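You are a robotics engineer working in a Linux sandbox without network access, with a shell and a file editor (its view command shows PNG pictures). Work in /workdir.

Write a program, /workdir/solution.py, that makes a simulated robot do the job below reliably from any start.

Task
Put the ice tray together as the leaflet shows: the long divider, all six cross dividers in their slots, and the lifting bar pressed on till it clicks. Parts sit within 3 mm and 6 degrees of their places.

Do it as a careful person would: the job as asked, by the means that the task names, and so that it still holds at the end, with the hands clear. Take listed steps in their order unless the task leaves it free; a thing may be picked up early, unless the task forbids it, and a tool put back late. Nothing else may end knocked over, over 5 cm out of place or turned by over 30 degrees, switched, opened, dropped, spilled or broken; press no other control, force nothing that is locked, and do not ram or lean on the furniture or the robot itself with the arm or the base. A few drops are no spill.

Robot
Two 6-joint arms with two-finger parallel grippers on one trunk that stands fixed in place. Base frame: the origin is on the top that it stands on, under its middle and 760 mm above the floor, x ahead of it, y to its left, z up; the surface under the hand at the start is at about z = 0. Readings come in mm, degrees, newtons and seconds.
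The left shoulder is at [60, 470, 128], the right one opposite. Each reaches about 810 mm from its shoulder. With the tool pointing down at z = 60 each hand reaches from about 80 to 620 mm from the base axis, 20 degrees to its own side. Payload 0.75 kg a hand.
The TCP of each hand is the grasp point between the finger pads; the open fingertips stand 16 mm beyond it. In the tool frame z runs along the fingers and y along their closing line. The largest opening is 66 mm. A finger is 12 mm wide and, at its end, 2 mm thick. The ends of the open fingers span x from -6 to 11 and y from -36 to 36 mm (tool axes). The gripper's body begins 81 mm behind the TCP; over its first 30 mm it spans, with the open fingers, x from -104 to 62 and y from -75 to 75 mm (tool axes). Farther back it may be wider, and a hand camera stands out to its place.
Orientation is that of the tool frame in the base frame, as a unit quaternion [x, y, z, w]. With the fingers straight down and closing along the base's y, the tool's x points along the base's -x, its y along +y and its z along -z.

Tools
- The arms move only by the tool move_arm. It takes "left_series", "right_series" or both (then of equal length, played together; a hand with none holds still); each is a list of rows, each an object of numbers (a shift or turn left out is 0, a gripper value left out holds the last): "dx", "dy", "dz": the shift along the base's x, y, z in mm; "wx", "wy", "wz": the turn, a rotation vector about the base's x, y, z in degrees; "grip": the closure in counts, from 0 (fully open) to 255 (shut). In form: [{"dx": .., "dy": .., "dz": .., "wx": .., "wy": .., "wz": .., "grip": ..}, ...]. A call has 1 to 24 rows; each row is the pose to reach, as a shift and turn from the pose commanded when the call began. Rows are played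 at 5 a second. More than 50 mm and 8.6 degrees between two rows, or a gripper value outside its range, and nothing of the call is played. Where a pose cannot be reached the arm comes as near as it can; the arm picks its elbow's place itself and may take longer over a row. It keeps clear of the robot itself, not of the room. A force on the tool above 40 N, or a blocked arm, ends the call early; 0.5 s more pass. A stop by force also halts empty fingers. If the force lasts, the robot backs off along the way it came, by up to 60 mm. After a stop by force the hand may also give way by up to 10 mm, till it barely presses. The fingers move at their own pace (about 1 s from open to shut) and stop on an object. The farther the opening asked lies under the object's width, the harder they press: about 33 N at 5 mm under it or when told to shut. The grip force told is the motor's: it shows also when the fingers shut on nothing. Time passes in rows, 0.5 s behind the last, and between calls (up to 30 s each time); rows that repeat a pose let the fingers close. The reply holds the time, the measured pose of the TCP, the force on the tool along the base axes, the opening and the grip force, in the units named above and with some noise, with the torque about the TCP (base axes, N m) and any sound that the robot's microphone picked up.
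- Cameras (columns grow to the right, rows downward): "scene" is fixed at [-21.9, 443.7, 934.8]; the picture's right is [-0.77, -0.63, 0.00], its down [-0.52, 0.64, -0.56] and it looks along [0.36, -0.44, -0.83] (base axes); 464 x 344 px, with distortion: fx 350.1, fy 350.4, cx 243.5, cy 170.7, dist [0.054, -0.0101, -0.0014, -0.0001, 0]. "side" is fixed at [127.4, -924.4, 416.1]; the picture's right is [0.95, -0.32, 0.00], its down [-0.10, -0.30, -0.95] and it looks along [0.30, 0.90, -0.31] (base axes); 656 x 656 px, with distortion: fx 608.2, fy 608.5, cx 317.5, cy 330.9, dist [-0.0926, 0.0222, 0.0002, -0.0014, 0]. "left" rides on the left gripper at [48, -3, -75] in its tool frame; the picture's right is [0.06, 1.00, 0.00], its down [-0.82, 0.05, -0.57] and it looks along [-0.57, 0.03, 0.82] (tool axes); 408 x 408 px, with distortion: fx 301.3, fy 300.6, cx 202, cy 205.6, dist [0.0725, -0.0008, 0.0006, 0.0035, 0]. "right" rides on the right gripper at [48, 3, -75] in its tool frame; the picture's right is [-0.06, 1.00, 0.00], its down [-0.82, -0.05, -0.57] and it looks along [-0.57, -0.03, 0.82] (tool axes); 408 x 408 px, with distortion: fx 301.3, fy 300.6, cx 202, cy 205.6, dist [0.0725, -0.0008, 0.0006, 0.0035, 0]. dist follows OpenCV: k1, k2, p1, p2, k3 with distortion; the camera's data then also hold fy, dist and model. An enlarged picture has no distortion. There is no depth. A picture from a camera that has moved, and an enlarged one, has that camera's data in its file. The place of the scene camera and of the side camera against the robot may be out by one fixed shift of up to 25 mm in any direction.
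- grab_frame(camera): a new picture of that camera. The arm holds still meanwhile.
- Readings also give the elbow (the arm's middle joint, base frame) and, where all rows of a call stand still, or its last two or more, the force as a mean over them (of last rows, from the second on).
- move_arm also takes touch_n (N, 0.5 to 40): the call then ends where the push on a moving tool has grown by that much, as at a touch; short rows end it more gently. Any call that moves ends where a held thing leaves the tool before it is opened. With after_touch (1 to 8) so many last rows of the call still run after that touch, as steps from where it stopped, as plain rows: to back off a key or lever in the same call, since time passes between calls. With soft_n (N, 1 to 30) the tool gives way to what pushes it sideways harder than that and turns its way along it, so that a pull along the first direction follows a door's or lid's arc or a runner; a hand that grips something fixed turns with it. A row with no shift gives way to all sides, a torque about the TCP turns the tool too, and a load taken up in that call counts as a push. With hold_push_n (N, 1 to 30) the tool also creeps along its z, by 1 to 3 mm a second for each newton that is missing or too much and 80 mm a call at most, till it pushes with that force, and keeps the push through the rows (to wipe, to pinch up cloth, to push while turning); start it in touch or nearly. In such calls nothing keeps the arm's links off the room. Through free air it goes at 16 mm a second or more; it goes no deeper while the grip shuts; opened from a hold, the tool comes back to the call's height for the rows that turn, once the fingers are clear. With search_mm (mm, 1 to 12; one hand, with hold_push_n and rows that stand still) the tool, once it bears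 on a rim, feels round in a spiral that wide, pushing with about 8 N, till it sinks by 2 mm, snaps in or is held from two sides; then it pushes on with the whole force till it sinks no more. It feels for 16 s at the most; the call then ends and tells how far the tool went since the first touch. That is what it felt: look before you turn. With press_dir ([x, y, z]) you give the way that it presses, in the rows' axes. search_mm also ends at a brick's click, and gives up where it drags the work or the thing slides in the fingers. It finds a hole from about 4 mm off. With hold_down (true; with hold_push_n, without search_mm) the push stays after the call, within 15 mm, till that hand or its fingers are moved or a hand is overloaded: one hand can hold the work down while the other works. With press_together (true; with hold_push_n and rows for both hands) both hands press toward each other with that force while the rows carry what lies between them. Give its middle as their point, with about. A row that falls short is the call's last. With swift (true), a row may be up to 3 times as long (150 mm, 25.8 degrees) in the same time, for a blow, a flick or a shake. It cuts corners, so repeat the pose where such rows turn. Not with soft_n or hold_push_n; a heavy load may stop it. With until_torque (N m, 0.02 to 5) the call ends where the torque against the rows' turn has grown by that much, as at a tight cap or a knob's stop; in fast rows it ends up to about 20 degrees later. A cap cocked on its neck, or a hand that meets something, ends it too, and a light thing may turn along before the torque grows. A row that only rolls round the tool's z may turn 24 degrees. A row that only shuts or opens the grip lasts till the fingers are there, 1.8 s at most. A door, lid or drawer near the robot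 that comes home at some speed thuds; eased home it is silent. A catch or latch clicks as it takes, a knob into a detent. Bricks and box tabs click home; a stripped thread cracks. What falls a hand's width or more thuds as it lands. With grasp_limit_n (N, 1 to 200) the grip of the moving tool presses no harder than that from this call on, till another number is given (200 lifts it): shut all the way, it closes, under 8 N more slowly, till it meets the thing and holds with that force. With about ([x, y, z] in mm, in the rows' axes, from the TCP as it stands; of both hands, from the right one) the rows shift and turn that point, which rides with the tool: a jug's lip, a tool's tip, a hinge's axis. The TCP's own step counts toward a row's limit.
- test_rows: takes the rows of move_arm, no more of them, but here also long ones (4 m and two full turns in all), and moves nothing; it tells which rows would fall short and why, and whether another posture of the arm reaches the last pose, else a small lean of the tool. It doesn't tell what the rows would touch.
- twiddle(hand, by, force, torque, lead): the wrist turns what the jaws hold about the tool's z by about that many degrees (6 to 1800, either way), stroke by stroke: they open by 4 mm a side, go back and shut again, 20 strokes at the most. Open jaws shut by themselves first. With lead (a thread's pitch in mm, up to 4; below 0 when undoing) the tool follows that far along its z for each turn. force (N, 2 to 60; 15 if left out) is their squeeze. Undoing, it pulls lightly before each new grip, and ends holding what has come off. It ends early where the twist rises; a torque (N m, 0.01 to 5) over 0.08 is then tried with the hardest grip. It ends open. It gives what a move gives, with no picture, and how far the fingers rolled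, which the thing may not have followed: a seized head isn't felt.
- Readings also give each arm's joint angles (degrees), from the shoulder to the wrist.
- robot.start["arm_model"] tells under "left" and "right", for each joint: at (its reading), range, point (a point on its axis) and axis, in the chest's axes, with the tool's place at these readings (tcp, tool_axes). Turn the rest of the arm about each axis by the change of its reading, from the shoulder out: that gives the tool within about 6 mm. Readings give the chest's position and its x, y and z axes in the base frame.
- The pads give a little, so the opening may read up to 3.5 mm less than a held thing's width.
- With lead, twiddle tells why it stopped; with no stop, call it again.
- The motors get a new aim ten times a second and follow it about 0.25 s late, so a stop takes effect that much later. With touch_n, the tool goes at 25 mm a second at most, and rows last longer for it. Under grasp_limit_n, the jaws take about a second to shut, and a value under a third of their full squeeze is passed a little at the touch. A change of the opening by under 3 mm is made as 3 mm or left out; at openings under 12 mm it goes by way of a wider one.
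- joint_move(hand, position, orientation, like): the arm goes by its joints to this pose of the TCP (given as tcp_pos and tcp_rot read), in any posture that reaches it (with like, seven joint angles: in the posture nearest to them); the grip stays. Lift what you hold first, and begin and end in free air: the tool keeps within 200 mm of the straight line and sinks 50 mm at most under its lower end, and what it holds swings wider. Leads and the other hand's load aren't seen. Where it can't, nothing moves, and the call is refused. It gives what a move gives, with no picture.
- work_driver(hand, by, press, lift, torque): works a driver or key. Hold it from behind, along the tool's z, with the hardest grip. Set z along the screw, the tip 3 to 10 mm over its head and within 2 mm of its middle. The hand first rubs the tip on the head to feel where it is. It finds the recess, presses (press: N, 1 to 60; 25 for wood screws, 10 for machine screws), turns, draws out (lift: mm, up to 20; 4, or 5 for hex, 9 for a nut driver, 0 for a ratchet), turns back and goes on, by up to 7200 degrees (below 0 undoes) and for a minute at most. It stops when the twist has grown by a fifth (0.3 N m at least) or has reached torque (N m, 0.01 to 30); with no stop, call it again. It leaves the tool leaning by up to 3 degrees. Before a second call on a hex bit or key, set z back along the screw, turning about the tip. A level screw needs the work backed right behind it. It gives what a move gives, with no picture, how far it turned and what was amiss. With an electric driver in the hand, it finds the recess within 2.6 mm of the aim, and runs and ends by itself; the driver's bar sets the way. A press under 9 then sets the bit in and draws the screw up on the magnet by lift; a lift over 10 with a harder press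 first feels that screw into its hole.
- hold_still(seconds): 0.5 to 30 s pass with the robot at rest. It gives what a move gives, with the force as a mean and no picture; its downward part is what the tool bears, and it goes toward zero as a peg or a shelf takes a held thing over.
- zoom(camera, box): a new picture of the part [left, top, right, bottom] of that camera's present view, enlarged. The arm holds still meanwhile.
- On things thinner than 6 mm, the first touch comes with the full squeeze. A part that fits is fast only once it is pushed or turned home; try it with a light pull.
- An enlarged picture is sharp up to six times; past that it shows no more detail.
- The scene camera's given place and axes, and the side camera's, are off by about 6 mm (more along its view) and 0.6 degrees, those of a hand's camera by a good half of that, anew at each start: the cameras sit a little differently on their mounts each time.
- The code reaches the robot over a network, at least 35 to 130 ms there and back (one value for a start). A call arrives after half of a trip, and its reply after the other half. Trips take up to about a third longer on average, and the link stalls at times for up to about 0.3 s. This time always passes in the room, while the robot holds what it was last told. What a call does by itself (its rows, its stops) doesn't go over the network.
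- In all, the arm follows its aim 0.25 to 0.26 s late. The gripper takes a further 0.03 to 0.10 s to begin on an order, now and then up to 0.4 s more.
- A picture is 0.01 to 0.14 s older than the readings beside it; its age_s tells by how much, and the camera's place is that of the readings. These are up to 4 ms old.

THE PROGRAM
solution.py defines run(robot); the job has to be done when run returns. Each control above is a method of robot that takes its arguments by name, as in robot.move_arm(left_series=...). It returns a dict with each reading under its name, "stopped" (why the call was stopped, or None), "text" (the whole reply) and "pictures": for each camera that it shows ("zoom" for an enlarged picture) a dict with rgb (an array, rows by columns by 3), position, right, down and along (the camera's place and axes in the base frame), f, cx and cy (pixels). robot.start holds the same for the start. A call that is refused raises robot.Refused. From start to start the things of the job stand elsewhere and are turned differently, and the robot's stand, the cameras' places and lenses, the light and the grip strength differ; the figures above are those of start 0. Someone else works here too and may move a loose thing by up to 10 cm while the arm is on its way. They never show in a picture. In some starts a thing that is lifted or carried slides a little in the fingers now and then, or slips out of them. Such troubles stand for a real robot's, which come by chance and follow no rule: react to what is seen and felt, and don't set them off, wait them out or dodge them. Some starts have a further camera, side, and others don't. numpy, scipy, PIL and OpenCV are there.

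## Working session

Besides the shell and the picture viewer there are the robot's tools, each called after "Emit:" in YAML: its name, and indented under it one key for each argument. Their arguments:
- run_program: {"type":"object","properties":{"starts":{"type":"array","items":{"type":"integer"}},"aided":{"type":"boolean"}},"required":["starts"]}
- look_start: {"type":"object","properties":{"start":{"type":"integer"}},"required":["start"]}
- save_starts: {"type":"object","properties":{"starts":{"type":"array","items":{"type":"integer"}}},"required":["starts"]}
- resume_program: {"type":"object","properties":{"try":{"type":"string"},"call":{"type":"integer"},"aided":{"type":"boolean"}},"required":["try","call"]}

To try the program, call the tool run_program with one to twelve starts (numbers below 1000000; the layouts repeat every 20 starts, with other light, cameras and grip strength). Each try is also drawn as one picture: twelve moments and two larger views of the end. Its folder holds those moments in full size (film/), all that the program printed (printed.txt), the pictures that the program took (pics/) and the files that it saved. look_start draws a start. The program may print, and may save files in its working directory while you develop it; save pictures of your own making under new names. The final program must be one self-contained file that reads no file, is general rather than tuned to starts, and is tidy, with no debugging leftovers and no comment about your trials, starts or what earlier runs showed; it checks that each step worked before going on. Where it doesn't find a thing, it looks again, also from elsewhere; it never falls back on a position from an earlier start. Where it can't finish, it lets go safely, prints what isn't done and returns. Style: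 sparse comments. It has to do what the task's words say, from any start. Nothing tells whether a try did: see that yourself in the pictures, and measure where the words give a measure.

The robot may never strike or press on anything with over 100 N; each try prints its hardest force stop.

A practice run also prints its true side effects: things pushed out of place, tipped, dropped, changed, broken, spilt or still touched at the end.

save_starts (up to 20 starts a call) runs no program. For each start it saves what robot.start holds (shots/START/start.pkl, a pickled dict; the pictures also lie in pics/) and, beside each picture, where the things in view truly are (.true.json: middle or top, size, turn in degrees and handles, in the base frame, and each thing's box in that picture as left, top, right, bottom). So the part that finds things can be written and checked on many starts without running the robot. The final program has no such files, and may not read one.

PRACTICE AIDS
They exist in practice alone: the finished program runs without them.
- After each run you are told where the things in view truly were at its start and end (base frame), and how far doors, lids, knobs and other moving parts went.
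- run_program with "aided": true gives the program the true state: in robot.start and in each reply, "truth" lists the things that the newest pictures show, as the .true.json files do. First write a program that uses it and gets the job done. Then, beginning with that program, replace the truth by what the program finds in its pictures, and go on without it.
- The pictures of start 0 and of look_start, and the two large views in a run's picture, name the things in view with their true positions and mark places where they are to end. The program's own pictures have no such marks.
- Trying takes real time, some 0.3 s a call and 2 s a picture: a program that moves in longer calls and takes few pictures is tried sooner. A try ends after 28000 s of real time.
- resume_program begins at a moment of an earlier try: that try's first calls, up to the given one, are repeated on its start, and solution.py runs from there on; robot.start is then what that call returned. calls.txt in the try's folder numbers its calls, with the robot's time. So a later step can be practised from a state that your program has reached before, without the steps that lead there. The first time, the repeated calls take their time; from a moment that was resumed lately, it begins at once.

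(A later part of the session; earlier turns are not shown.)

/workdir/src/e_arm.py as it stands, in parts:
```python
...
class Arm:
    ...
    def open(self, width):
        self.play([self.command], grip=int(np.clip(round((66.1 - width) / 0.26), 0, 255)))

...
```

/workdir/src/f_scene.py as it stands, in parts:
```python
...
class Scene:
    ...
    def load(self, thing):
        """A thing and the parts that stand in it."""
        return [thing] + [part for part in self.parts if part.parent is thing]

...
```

View /tmp/m.png

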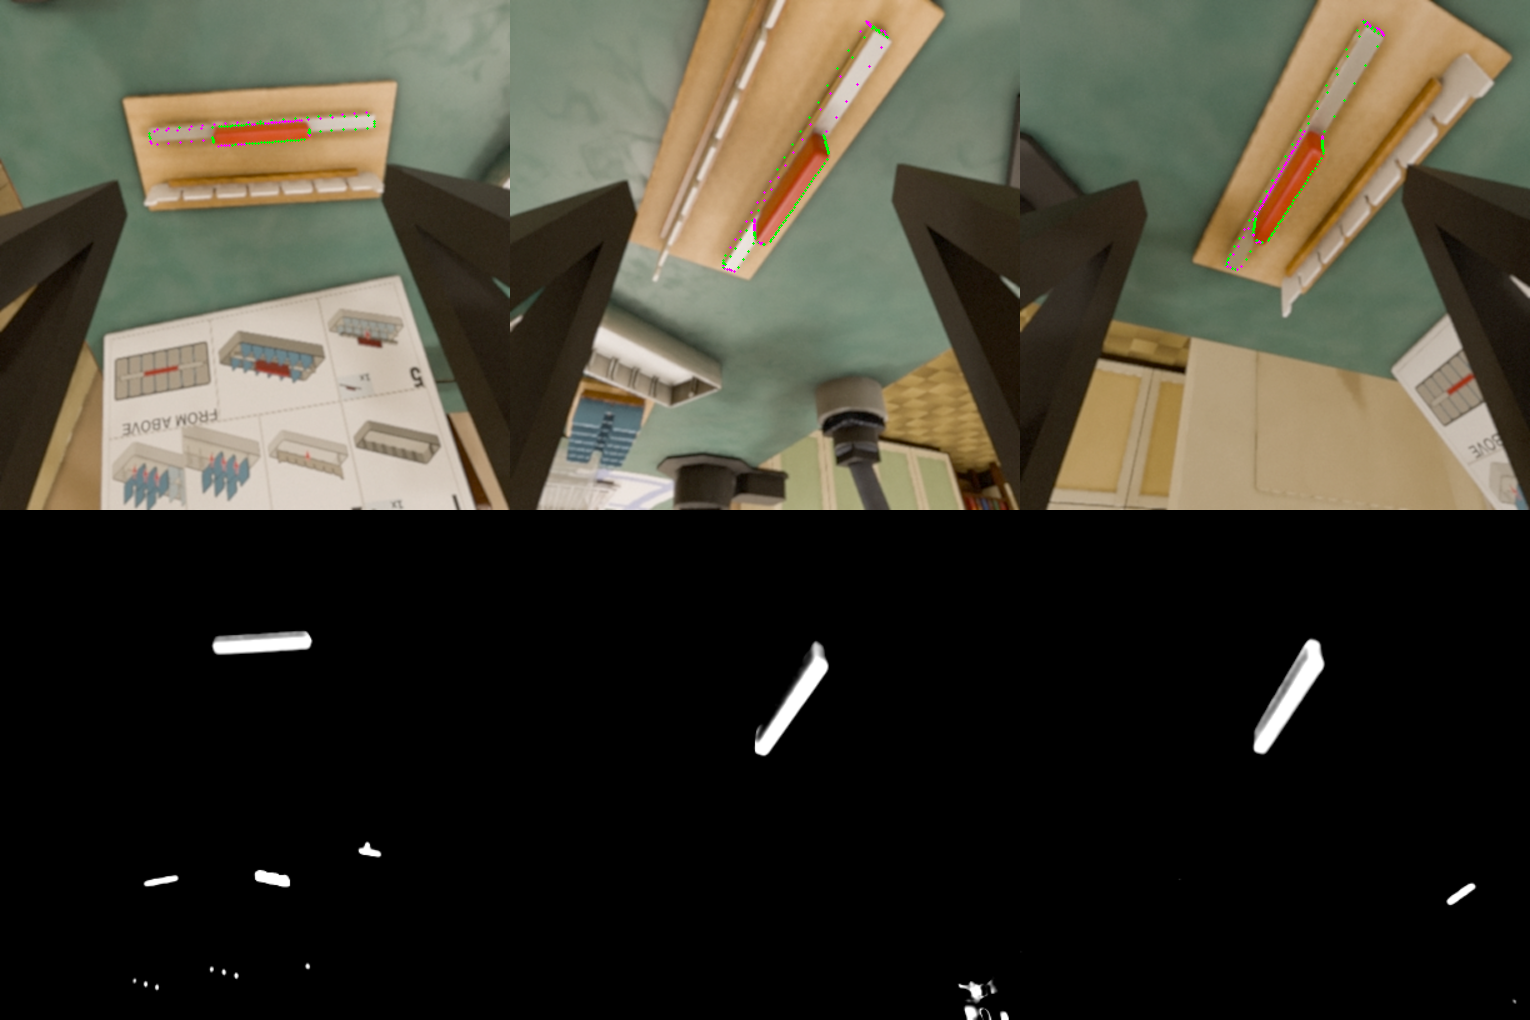

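Emit:
run_program:
  starts: [120,121,122,123,124,125,126,127,128,129]
  aided: false

```text
start 120: the program ran to its end; ended at 639 s after 444 calls; force stops 0; side effects: none; picture: runs/040_start120/film.png
truly, at the start (base frame, mm): ice tray middle [314.0, 22.0, 18.0], turned -86.0 degrees; long divider middle [334.0, -292.0, 31.0], turned -92.0 degrees; cross divider middle [308.0, 405.0, 34.0], turned 0.0 degrees; cross divider middle [308.0, 367.0, 34.0], turned 0.0 degrees; cross divider middle [308.0, 329.0, 34.0], turned 0.0 degrees; cross divider middle [308.0, 291.0, 34.0], turned 0.0 degrees; cross divider middle [308.0, 253.0, 34.0], turned 0.0 degrees; cross divider middle [308.0, 215.0, 34.0], turned 0.0 degrees; lifting bar middle [274.0, -290.0, 34.0], turned -92.0 degrees; divider rack middle [308.0, 310.0, 11.0], turned -90.0 degrees; drying board middle [304.0, -291.0, 11.0], turned -92.0 degrees; coffee mill crank middle [650.0, 36.0, 237.0], turned to 0.0 degrees (shut 0.0, open 360.0); nutcracker lever middle [667.0, 462.0, 200.0], turned to 100.0 degrees (shut 0.0, open 100.0)
truly, at the end (base frame, mm): ice tray middle [308.0, 18.0, 18.0], turned -86.0 degrees; long divider middle [308.0, 17.0, 25.0], turned -86.0 degrees; cross divider middle [302.0, 102.0, 28.0], turned 4.0 degrees; cross divider middle [305.0, 68.0, 28.0], turned 4.0 degrees; cross divider middle [307.0, 34.0, 28.0], turned 4.0 degrees; cross divider middle [310.0, 1.0, 28.0], turned 4.0 degrees; cross divider middle [312.0, -33.0, 28.0], turned -176.0 degrees; cross divider middle [314.0, -67.0, 28.0], turned -176.0 degrees; lifting bar middle [308.0, 17.0, 50.0], turned -86.0 degrees; drying board middle [304.0, -291.0, 11.0], turned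 -92.0 degrees; divider rack middle [308.0, 312.0, 11.0], turned -90.0 degrees; folded white t-shirt middle [271.0, -320.0, -174.0], turned -89.0 degrees
truly, parts that move: coffee mill crank turns from 0 (shut) to 360 (open) degrees: 0 at the start, 0 to 0 on the way, 0 at the end; nutcracker lever turns from 0 (shut) to 100 (open) degrees: 100 at the start, 100 to 100 on the way, 100 at the end
The ice tray is assembled.

start 121: the program ran to its end; ended at 665 s after 456 calls; force stops 0; side effects: none; picture: runs/040_start121/film.png
truly, at the start (base frame, mm): ice tray middle [270.0, -20.0, 18.0], turned -97.0 degrees; long divider middle [338.0, -310.0, 31.0], turned -90.0 degrees; cross divider middle [308.0, 355.0, 34.0], turned 0.0 degrees; cross divider middle [308.0, 317.0, 34.0], turned 0.0 degrees; cross divider middle [308.0, 279.0, 34.0], turned 0.0 degrees; cross divider middle [308.0, 241.0, 34.0], turned 0.0 degrees; cross divider middle [308.0, 203.0, 34.0], turned 0.0 degrees; cross divider middle [308.0, 165.0, 34.0], turned 0.0 degrees; lifting bar middle [232.0, -356.0, 11.0], turned 90.0 degrees; drying board middle [308.0, -310.0, 11.0], turned -90.0 degrees; divider rack middle [308.0, 260.0, 11.0], turned -90.0 degrees; coffee mill crank middle [650.0, -14.0, 237.0], turned to 0.0 degrees (shut 0.0, open 360.0); ice tray leaflet middle [632.0, -336.0, 133.0], turned -96.0 degrees; nutcracker lever middle [667.0, 412.0, 200.0], turned to 100.0 degrees (shut 0.0, open 100.0)
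truly, at the end (base frame, mm): ice tray middle [271.0, -21.0, 18.0], turned -99.0 degrees; long divider middle [271.0, -21.0, 25.0], turned -99.0 degrees; cross divider middle [284.0, 63.0, 28.0], turned 171.0 degrees; cross divider middle [279.0, 30.0, 28.0], turned 171.0 degrees; cross divider middle [274.0, -4.0, 28.0], turned -9.0 degrees; cross divider middle [269.0, -38.0, 28.0], turned -9.0 degrees; cross divider middle [264.0, -71.0, 28.0], turned -9.0 degrees; cross divider middle [259.0, -105.0, 28.0], turned -9.0 degrees; lifting bar middle [271.0, -21.0, 50.0], turned -99.0 degrees; divider rack middle [308.0, 260.0, 11.0], turned -90.0 degrees; drying board middle [308.0, -310.0, 11.0], turned -90.0 degrees
truly, parts that move: coffee mill crank turns from 0 (shut) to 360 (open) degrees: 0 at the start, 0 to 0 on the way, 0 at the end; nutcracker lever turns from 0 (shut) to 100 (open) degrees: 100 at the start, 100 to 100 on the way, 100 at the end
The ice tray is assembled.

start 122: the program ran to its end; ended at 726 s after 529 calls; force stops 0; side effects: none; picture: runs/040_start122/film.png
truly, at the start (base frame, mm): ice tray middle [309.0, -7.0, 18.0], turned -106.0 degrees; long divider middle [338.0, -310.0, 31.0], turned -90.0 degrees; cross divider middle [308.0, 355.0, 34.0], turned 0.0 degrees; cross divider middle [308.0, 317.0, 34.0], turned 0.0 degrees; cross divider middle [308.0, 279.0, 34.0], turned 0.0 degrees; cross divider middle [308.0, 241.0, 34.0], turned 0.0 degrees; cross divider middle [308.0, 203.0, 34.0], turned 0.0 degrees; cross divider middle [308.0, 165.0, 34.0], turned 0.0 degrees; lifting bar middle [226.0, -276.0, 12.0], turned -110.0 degrees; coffee mill crank middle [650.0, -14.0,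 237.0], turned to 0.0 degrees (shut 0.0, open 360.0); divider rack middle [308.0, 260.0, 11.0], turned -90.0 degrees; drying board middle [308.0, -310.0, 11.0], turned -90.0 degrees; ice tray leaflet middle [644.0, -319.0, 133.0], turned -84.0 degrees; nutcracker lever middle [667.0, 412.0, 200.0], turned to 100.0 degrees (shut 0.0, open 100.0)
truly, at the end (base frame, mm): ice tray middle [300.0, -6.0, 18.0], turned -106.0 degrees; long divider middle [299.0, -6.0, 25.0], turned -106.0 degrees; cross divider middle [323.0, 76.0, 28.0], turned 164.0 degrees; cross divider middle [314.0, 43.0, 28.0], turned 164.0 degrees; cross divider middle [304.0, 10.0, 28.0], turned -16.0 degrees; cross divider middle [295.0, -22.0, 28.0], turned -16.0 degrees; cross divider middle [285.0, -55.0, 28.0], turned -16.0 degrees; cross divider middle [276.0, -88.0, 28.0], turned -16.0 degrees; lifting bar middle [299.0, -6.0, 50.0], turned -106.0 degrees; divider rack middle [307.0, 264.0, 11.0], turned -90.0 degrees; drying board middle [306.0, -310.0, 11.0], turned -90.0 degrees
truly, parts that move: coffee mill crank turns from 0 (shut) to 360 (open) degrees: 0 at the start, 0 to 0 on the way, 0 at the end; nutcracker lever turns from 0 (shut) to 100 (open) degrees: 100 at the start, 100 to 100 on the way, 100 at the end
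The ice tray is assembled.

start 123: the program ran to its end; ended at 805 s after 566 calls; force stops 0; side effects: none; picture: runs/040_start123/film.png
truly, at the start (base frame, mm): ice tray middle [341.0, -41.0, 18.0], turned 3.0 degrees; long divider middle [333.0, -313.0, 31.0], turned -88.0 degrees; cross divider middle [306.0, 335.0, 34.0], turned 2.0 degrees; cross divider middle [307.0, 297.0, 34.0], turned 2.0 degrees; cross divider middle [309.0, 259.0, 34.0], turned 2.0 degrees; cross divider middle [310.0, 222.0, 34.0], turned 2.0 degrees; cross divider middle [311.0, 184.0, 34.0], turned 2.0 degrees; cross divider middle [312.0, 146.0, 34.0], turned 2.0 degrees; lifting bar middle [231.0, -361.0, 12.0], turned 92.0 degrees; divider rack middle [309.0, 240.0, 11.0], turned -88.0 degrees; coffee mill crank middle [650.0, -14.0, 237.0], turned to 0.0 degrees (shut 0.0, open 360.0); drying board middle [303.0, -314.0, 11.0], turned -88.0 degrees; ice tray leaflet middle [646.0, -271.0, 133.0], turned -85.0 degrees; nutcracker middle [527.0, 412.0, 29.0], turned -90.0 degrees; nutcracker lever middle [667.0, 412.0, 200.0], turned to 100.0 degrees (shut 0.0, open 100.0)
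truly, at the end (base frame, mm): ice tray middle [335.0, -34.0, 18.0], turned 2.0 degrees; long divider middle [335.0, -34.0, 25.0], turned -178.0 degrees; cross divider middle [420.0, -31.0, 28.0], turned 92.0 degrees; cross divider middle [386.0, -32.0, 28.0], turned 92.0 degrees; cross divider middle [353.0, -33.0, 28.0], turned -88.0 degrees; cross divider middle [318.0, -35.0, 28.0], turned -88.0 degrees; cross divider middle [284.0, -36.0, 28.0], turned -88.0 degrees; cross divider middle [250.0, -38.0, 28.0], turned -88.0 degrees; lifting bar middle [335.0, -36.0, 50.0], turned -178.0 degrees; drying board middle [303.0, -314.0, 11.0], turned -88.0 degrees; divider rack middle [309.0, 239.0, 11.0], turned -88.0 degrees
truly, parts that move: coffee mill crank turns from 0 (shut) to 360 (open) degrees: 0 at the start, 0 to 0 on the way, 0 at the end; nutcracker lever turns from 0 (shut) to 100 (open) degrees: 100 at the start, 100 to 100 on the way, 100 at the end
Trying again: the part slipped out of the right hand.
The ice tray is assembled.

start 124: the program ran to its end; ended at 682 s after 446 calls; force stops 0; side effects: none; picture: runs/040_start124/film.png
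truly, at the start (base frame, mm): ice tray middle [331.0, -7.0, 18.0], turned -59.0 degrees; long divider middle [330.0, -294.0, 31.0], turned -89.0 degrees; cross divider middle [308.0, 355.0, 34.0], turned 0.0 degrees; cross divider middle [308.0, 317.0, 34.0], turned 0.0 degrees; cross divider middle [308.0, 279.0, 34.0], turned 0.0 degrees; cross divider middle [308.0, 241.0, 34.0], turned 0.0 degrees; cross divider middle [308.0, 203.0, 34.0], turned 0.0 degrees; cross divider middle [308.0, 165.0, 34.0], turned 0.0 degrees; lifting bar middle [270.0, -295.0, 34.0], turned -89.0 degrees; divider rack middle [308.0, 260.0, 11.0], turned -90.0 degrees; drying board middle [300.0, -294.0, 11.0], turned -89.0 degrees; nutcracker lever middle [667.0, 412.0, 200.0], turned to 100.0 degrees (shut 0.0, open 100.0); crisper box middle [475.0, 556.0, 86.0], turned -90.0 degrees; coffee mill crank middle [650.0, -14.0, 237.0], turned to 0.0 degrees (shut 0.0, open 360.0); nutcracker middle [527.0, 412.0, 29.0], turned -90.0 degrees; ice tray leaflet middle [634.0, -233.0, 133.0], turned -97.0 degrees
truly, at the end (base frame, mm): ice tray middle [332.0, -9.0, 18.0], turned -52.0 degrees; long divider middle [331.0, -9.0, 25.0], turned -52.0 degrees; cross divider middle [279.0, 57.0, 28.0], turned 38.0 degrees; cross divider middle [300.0, 30.0, 28.0], turned 38.0 degrees; cross divider middle [321.0, 4.0, 28.0], turned -142.0 degrees; cross divider middle [342.0, -23.0, 28.0], turned -142.0 degrees; cross divider middle [363.0, -49.0, 28.0], turned -142.0 degrees; cross divider middle [385.0, -76.0, 28.0], turned -142.0 degrees; lifting bar middle [331.0, -9.0, 50.0], turned -52.0 degrees; divider rack middle [308.0, 260.0, 11.0], turned -90.0 degrees; drying board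 middle [297.0, -294.0, 11.0], turned -89.0 degrees; ice tray leaflet middle [634.0, -233.0, 133.0], turned -97.0 degrees; nutcracker middle [527.0, 412.0, 29.0], turned -90.0 degrees; nutcracker lever middle [667.0, 412.0, 200.0], turned to 100.0 degrees (shut 0.0, open 100.0); coffee mill crank middle [650.0, -14.0, 237.0], turned to 0.0 degrees (shut 0.0, open 360.0); crisper box middle [475.0, 556.0, 86.0], turned -90.0 degrees
truly, parts that move: nutcracker lever turns from 0 (shut) to 100 (open) degrees: 100 at the start, 100 to 100 on the way, 100 at the end; coffee mill crank turns from 0 (shut) to 360 (open) degrees: 0 at the start, 0 to 0 on the way, 0 at the end
The ice tray is assembled.

start 125: the program ran to its end; ended at 680 s after 458 calls; force stops 0; side effects: none; picture: runs/040_start125/film.png
truly, at the start (base frame, mm): ice tray middle [339.0, -9.0, 18.0], turned -135.0 degrees; long divider middle [338.0, -310.0, 31.0], turned -90.0 degrees; cross divider middle [308.0, 355.0, 34.0], turned 0.0 degrees; cross divider middle [308.0, 317.0, 34.0], turned 0.0 degrees; cross divider middle [308.0, 279.0, 34.0], turned 0.0 degrees; cross divider middle [308.0, 241.0, 34.0], turned 0.0 degrees; cross divider middle [308.0, 203.0, 34.0], turned 0.0 degrees; cross divider middle [308.0, 165.0, 34.0], turned 0.0 degrees; lifting bar middle [278.0, -310.0, 34.0], turned -90.0 degrees; divider rack middle [308.0, 260.0, 11.0], turned -90.0 degrees; coffee mill crank middle [650.0, -14.0, 237.0], turned to 0.0 degrees (shut 0.0, open 360.0); drying board middle [308.0, -310.0, 11.0], turned -90.0 degrees
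truly, at the end (base frame, mm): ice tray middle [332.0, -13.0, 18.0], turned -134.0 degrees; long divider middle [332.0, -13.0, 25.0], turned -134.0 degrees; cross divider middle [392.0, 48.0, 28.0], turned 136.0 degrees; cross divider middle [368.0, 24.0, 28.0], turned 136.0 degrees; cross divider middle [345.0, -1.0, 28.0], turned -44.0 degrees; cross divider middle [321.0, -25.0, 28.0], turned -44.0 degrees; cross divider middle [297.0, -50.0, 28.0], turned -44.0 degrees; cross divider middle [273.0, -74.0, 28.0], turned -44.0 degrees; lifting bar middle [332.0, -13.0, 50.0], turned -134.0 degrees; divider rack middle [308.0, 259.0, 11.0], turned -90.0 degrees; drying board middle [306.0, -310.0, 11.0], turned -90.0 degrees; ice tray leaflet middle [631.0, -353.0, 133.0], turned -87.0 degrees; nutcracker middle [527.0, 412.0, 29.0], turned -90.0 degrees; nutcracker lever middle [667.0, 412.0, 200.0], turned to 100.0 degrees (shut 0.0, open 100.0); crisper box middle [475.0, 556.0, 86.0], turned -90.0 degrees; coffee mill crank middle [650.0, -14.0, 237.0], turned to 0.0 degrees (shut 0.0, open 360.0)
truly, parts that move: coffee mill crank turns from 0 (shut) to 360 (open) degrees: 0 at the start, 0 to 0 on the way, 0 at the end; nutcracker lever turns from 0 (shut) to 100 (open) degrees: 100 at the start, 100 to 100 on the way, 100 at the end
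The ice tray is assembled.

start 126: the program ran to its end; ended at 655 s after 442 calls; force stops 0; side effects: none; picture: runs/040_start126/film.png
truly, at the start (base frame, mm): ice tray middle [342.0, 77.0, 18.0], turned 161.0 degrees; long divider middle [338.0, -260.0, 31.0], turned -90.0 degrees; cross divider middle [308.0, 405.0, 34.0], turned 0.0 degrees; cross divider middle [308.0, 367.0, 34.0], turned 0.0 degrees; cross divider middle [308.0, 329.0, 34.0], turned 0.0 degrees; cross divider middle [308.0, 291.0, 34.0], turned 0.0 degrees; cross divider middle [308.0, 253.0, 34.0], turned 0.0 degrees; cross divider middle [308.0, 215.0, 34.0], turned 0.0 degrees; lifting bar middle [278.0, -260.0, 34.0], turned -90.0 degrees; drying board middle [308.0, -260.0, 11.0], turned -90.0 degrees; divider rack middle [308.0, 310.0, 11.0], turned -90.0 degrees; coffee mill crank middle [650.0, 36.0, 237.0], turned to 0.0 degrees (shut 0.0, open 360.0); nutcracker lever middle [667.0, 462.0, 200.0], turned to 100.0 degrees (shut 0.0, open 100.0); crisper box middle [475.0, 606.0, 86.0], turned -90.0 degrees; ice tray leaflet middle [656.0, -204.0, 133.0], turned -87.0 degrees; nutcracker middle [527.0, 462.0, 29.0], turned -90.0 degrees
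truly, at the end (base frame, mm): ice tray middle [351.0, 79.0, 18.0], turned 161.0 degrees; long divider middle [351.0, 79.0, 25.0], turned -19.0 degrees; cross divider middle [270.0, 107.0, 28.0], turned 71.0 degrees; cross divider middle [303.0, 96.0, 28.0], turned 71.0 degrees; cross divider middle [335.0, 85.0, 28.0], turned 71.0 degrees; cross divider middle [367.0, 73.0, 28.0], turned 71.0 degrees; cross divider middle [399.0, 62.0, 28.0], turned -109.0 degrees; cross divider middle [431.0, 51.0, 28.0], turned -109.0 degrees; lifting bar middle [351.0, 79.0, 50.0], turned -19.0 degrees; divider rack middle [308.0, 307.0, 11.0], turned -90.0 degrees; drying board middle [308.0, -260.0, 11.0], turned -90.0 degrees; ice tray leaflet middle [656.0, -204.0, 133.0], turned -87.0 degrees; coffee mill crank middle [650.0, 36.0, 237.0], turned to 0.0 degrees (shut 0.0, open 360.0); crisper box middle [475.0, 606.0, 86.0], turned -90.0 degrees; nutcracker middle [527.0, 462.0, 29.0], turned -90.0 degrees; nutcracker lever middle [667.0, 462.0, 200.0], turned to 100.0 degrees (shut 0.0, open 100.0)
truly, parts that move: coffee mill crank turns from 0 (shut) to 360 (open) degrees: 0 at the start, 0 to 0 on the way, 0 at the end; nutcracker lever turns from 0 (shut) to 100 (open) degrees: 100 at the start, 100 to 100 on the way, 100 at the end
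The ice tray is assembled.

start 127: the program ran to its end; ended at 776 s after 499 calls; force stops 0; side effects: none; picture: runs/040_start127/film.png
truly, at the start (base frame, mm): ice tray middle [341.0, -30.0, 18.0], turned -37.0 degrees; long divider middle [330.0, -294.0, 31.0], turned -90.0 degrees; cross divider middle [283.0, 320.0, 34.0], turned 4.0 degrees; cross divider middle [286.0, 282.0, 34.0], turned 4.0 degrees; cross divider middle [289.0, 244.0, 34.0], turned 4.0 degrees; cross divider middle [292.0, 206.0, 34.0], turned 4.0 degrees; cross divider middle [295.0, 169.0, 34.0], turned 4.0 degrees; cross divider middle [298.0, 131.0, 34.0], turned 4.0 degrees; lifting bar middle [270.0, -294.0, 34.0], turned -90.0 degrees; divider rack middle [290.0, 225.0, 11.0], turned -86.0 degrees; coffee mill crank middle [650.0, -14.0, 237.0], turned to 0.0 degrees (shut 0.0, open 360.0); drying board middle [300.0, -294.0, 11.0], turned -90.0 degrees; nutcracker lever middle [667.0, 412.0, 200.0], turned to 100.0 degrees (shut 0.0, open 100.0); nutcracker middle [527.0, 412.0, 29.0], turned -90.0 degrees; crisper box middle [475.0, 556.0, 86.0], turned -90.0 degrees; ice tray leaflet middle [634.0, -319.0, 133.0], turned -82.0 degrees
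truly, at the end (base frame, mm): ice tray middle [343.0, -36.0, 18.0], turned -36.0 degrees; long divider middle [343.0, -35.0, 25.0], turned 144.0 degrees; cross divider middle [384.0, -66.0, 28.0], turned 54.0 degrees; cross divider middle [357.0, -46.0, 28.0], turned 54.0 degrees; cross divider middle [329.0, -25.0, 28.0], turned -126.0 degrees; cross divider middle [412.0, -86.0, 28.0], turned -126.0 degrees; cross divider middle [302.0, -5.0, 28.0], turned -126.0 degrees; cross divider middle [275.0, 15.0, 28.0], turned -126.0 degrees; lifting bar middle [343.0, -35.0, 50.0], turned 144.0 degrees; divider rack middle [291.0, 230.0, 11.0], turned -85.0 degrees; drying board middle [300.0, -294.0, 11.0], turned -90.0 degrees; ice tray leaflet middle [634.0, -319.0, 133.0], turned -82.0 degrees; coffee mill crank middle [650.0, -14.0, 237.0], turned to 0.0 degrees (shut 0.0, open 360.0); nutcracker middle [527.0, 412.0, 29.0], turned -90.0 degrees; nutcracker lever middle [667.0, 412.0, 200.0], turned to 100.0 degrees (shut 0.0, open 100.0); crisper box middle [475.0, 556.0, 86.0], turned -90.0 degrees
truly, parts that move: coffee mill crank turns from 0 (shut) to 360 (open) degrees: 0 at the start, 0 to 0 on the way, 0 at the end; nutcracker lever turns from 0 (shut) to 100 (open) degrees: 100 at the start, 100 to 100 on the way, 100 at the end
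Trying again: the part slipped out of the left hand.
The ice tray is assembled.

start 128: the program ran to its end; ended at 767 s after 482 calls; force stops 0; side effects: none; picture: runs/040_start128/film.png
truly, at the start (base frame, mm): ice tray middle [338.0, -49.0, 18.0], turned 149.0 degrees; long divider middle [330.0, -324.0, 31.0], turned -93.0 degrees; cross divider middle [302.0, 345.0, 34.0], turned 2.0 degrees; cross divider middle [303.0, 307.0, 34.0], turned 2.0 degrees; cross divider middle [305.0, 269.0, 34.0], turned 2.0 degrees; cross divider middle [307.0, 231.0, 34.0], turned 2.0 degrees; cross divider middle [308.0, 193.0, 34.0], turned 2.0 degrees; cross divider middle [310.0, 155.0, 34.0], turned 2.0 degrees; lifting bar middle [270.0, -320.0, 34.0], turned -93.0 degrees; drying board middle [300.0, -322.0, 11.0], turned -93.0 degrees; coffee mill crank middle [650.0, -14.0, 237.0], turned to 0.0 degrees (shut 0.0, open 360.0); divider rack middle [306.0, 250.0, 11.0], turned -88.0 degrees; ice tray leaflet middle [639.0, -283.0, 133.0], turned -96.0 degrees
truly, at the end (base frame, mm): ice tray middle [352.0, -44.0, 18.0], turned 150.0 degrees; long divider middle [352.0, -44.0, 25.0], turned -30.0 degrees; cross divider middle [278.0, -3.0, 28.0], turned 60.0 degrees; cross divider middle [308.0, -19.0, 28.0], turned 60.0 degrees; cross divider middle [337.0, -36.0, 28.0], turned -120.0 degrees; cross divider middle [367.0, -53.0, 28.0], turned -120.0 degrees; cross divider middle [397.0, -70.0, 28.0], turned -120.0 degrees; cross divider middle [426.0, -86.0, 28.0], turned -119.0 degrees; lifting bar middle [352.0, -44.0, 50.0], turned -30.0 degrees; divider rack middle [306.0, 249.0, 11.0], turned -87.0 degrees; drying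 board middle [301.0, -322.0, 11.0], turned -93.0 degrees; ice tray leaflet middle [639.0, -283.0, 133.0], turned -96.0 degrees; coffee mill crank middle [650.0, -14.0, 237.0], turned to 0.0 degrees (shut 0.0, open 360.0); nutcracker middle [527.0, 412.0, 29.0], turned -90.0 degrees
truly, parts that move: coffee mill crank turns from 0 (shut) to 360 (open) degrees: 0 at the start, 0 to 0 on the way, 0 at the end; nutcracker lever turns from 0 (shut) to 100 (open) degrees: 100 at the start, 100 to 100 on the way, 100 at the end
The ice tray is assembled.

start 129: the program ran to its end; ended at 706 s after 475 calls; force stops 0; side effects: none; picture: runs/040_start129/film.png
truly, at the start (base frame, mm): ice tray middle [258.0, -20.0, 18.0], turned -90.0 degrees; long divider middle [276.0, -311.0, 31.0], turned -86.0 degrees; cross divider middle [258.0, 345.0, 34.0], turned 1.0 degrees; cross divider middle [259.0, 307.0, 34.0], turned 1.0 degrees; cross divider middle [259.0, 269.0, 34.0], turned 1.0 degrees; cross divider middle [260.0, 231.0, 34.0], turned 1.0 degrees; cross divider middle [260.0, 193.0, 34.0], turned 1.0 degrees; cross divider middle [261.0, 155.0, 34.0], turned 1.0 degrees; lifting bar middle [316.0, -328.0, 13.0], turned 94.0 degrees; coffee mill crank middle [600.0, -14.0, 237.0], turned to 0.0 degrees (shut 0.0, open 360.0); divider rack middle [259.0, 250.0, 11.0], turned -89.0 degrees; nutcracker lever middle [617.0, 412.0, 200.0], turned to 100.0 degrees (shut 0.0, open 100.0); drying board middle [246.0, -313.0, 11.0], turned -86.0 degrees; nutcracker middle [477.0, 412.0, 29.0], turned -90.0 degrees; ice tray leaflet middle [599.0, -308.0, 133.0], turned -86.0 degrees; crisper box middle [493.0, 572.0, 86.0], turned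 -90.0 degrees
truly, at the end (base frame, mm): ice tray middle [247.0, -25.0, 18.0], turned -89.0 degrees; long divider middle [247.0, -24.0, 25.0], turned -89.0 degrees; cross divider middle [246.0, 61.0, 28.0], turned -179.0 degrees; cross divider middle [246.0, 26.0, 28.0], turned -179.0 degrees; cross divider middle [247.0, -8.0, 28.0], turned -179.0 degrees; cross divider middle [247.0, -42.0, 28.0], turned 1.0 degrees; cross divider middle [248.0, -76.0, 28.0], turned 1.0 degrees; cross divider middle [248.0, -110.0, 28.0], turned 1.0 degrees; lifting bar middle [247.0, -24.0, 50.0], turned -89.0 degrees; drying board middle [247.0, -313.0, 11.0], turned -86.0 degrees; divider rack middle [260.0, 244.0, 11.0], turned -89.0 degrees
truly, parts that move: coffee mill crank turns from 0 (shut) to 360 (open) degrees: 0 at the start, 0 to 0 on the way, 0 at the end; nutcracker lever turns from 0 (shut) to 100 (open) degrees: 100 at the start, 100 to 100 on the way, 100 at the end
The ice tray is assembled.
```

View /workdir/runs/040_start127/film.png

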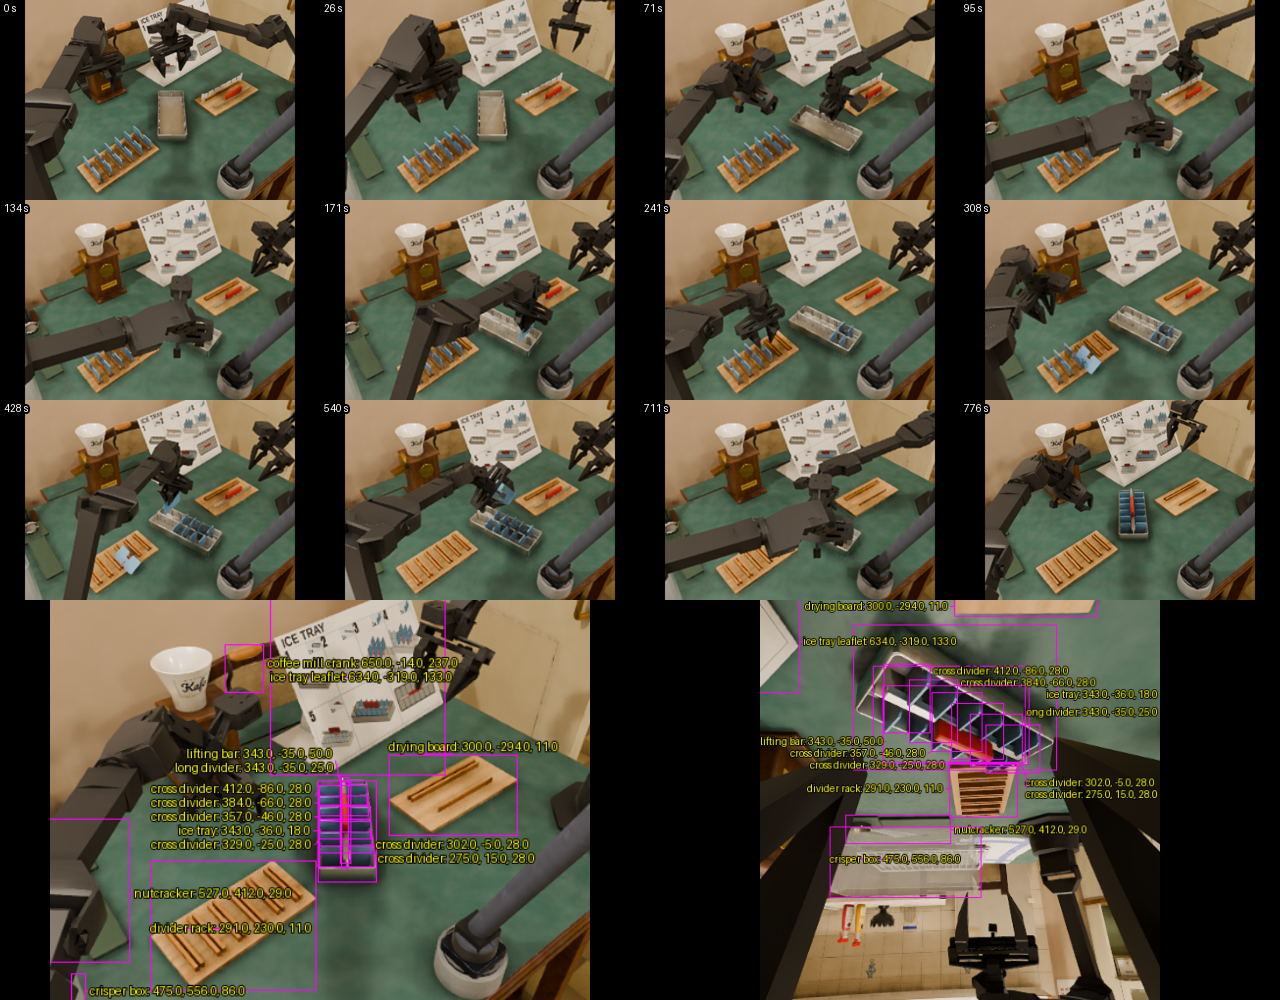

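```bash
cd /workdir && ls runs/040_start123 runs/040_start123/film; ls runs/040_start123/pics | grep -c true; ls runs/040_start123/pics | tail -6; cat runs/040_start123/printed.txt; ls shots/0/pics; python3 -c "
import json,glob
f=sorted(glob.glob('shots/0/pics/*.true.json'))[0]
print(json.dumps(json.load(open(f)))[:1200])"
```

```text
runs/040_start123:
calls.txt
film
film.png
pics
printed.txt
solution.py

runs/040_start123/film:
00_0s.png
01_42s.png
02_65s.png
03_99s.png
04_144s.png
05_183s.png
06_265s.png
07_328s.png
08_462s.png
09_636s.png
10_706s.png
11_805s.png
0
603_zoom.json
603_zoom.png
613_zoom.json
613_zoom.png
615_zoom.json
615_zoom.png
Trying again: the part slipped out of the right hand.
The ice tray is assembled.
000_left.json
000_left.png
000_left.true.json
000_right.json
000_right.png
000_right.true.json
000_scene.json
000_scene.png
000_scene.true.json
000_side.json
000_side.png
000_side.true.json
{"time_s": 0.0, "things": [{"name": "ice tray", "centre": [314.0, 22.0, 18.0], "size": [246.0, 102.0, 36.0], "yaw": -86.0, "tilt": 0, "foot_top_z": [0.0, 36.0]}, {"name": "long divider", "centre": [334.0, -292.0, 31.0], "size": [239.0, 3.0, 42.0], "yaw": -92.0, "tilt": 0, "foot_top_z": [10.0, 52.0]}, {"name": "cross divider", "centre": [308.0, 405.0, 34.0], "size": [95.0, 3.0, 48.0], "yaw": 0.0, "tilt": 0, "foot_top_z": [10.0, 58.0], "box": [213, 0, 221, 65]}, {"name": "cross divider", "centre": [308.0, 367.0, 34.0], "size": [95.0, 3.0, 48.0], "yaw": 0.0, "tilt": 0, "foot_top_z": [10.0, 58.0], "box": [174, 0, 182, 63]}, {"name": "cross divider", "centre": [308.0, 329.0, 34.0], "size": [95.0, 3.0, 48.0], "yaw": 0.0, "tilt": 0, "foot_top_z": [10.0, 58.0], "box": [131, -1, 146, 61]}, {"name": "cross divider", "centre": [308.0, 291.0, 34.0], "size": [95.0, 3.0, 48.0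], "yaw": 0.0, "tilt": 0, "foot_top_z": [10.0, 58.0], "box": [87, -2, 110, 58]}, {"name": "cross divider", "centre": [308.0, 253.0, 34.0], "size": [95.0, 3.0, 48.0], "yaw": 0.0, "tilt": 0, "foot_top_z": [10.0, 58.0], "box": [42, -3, 74, 55]}, {"name": "cross divider", "centre": [308.0, 215.0, 34.0], "size": [95.0, 3.0, 48.0]
```

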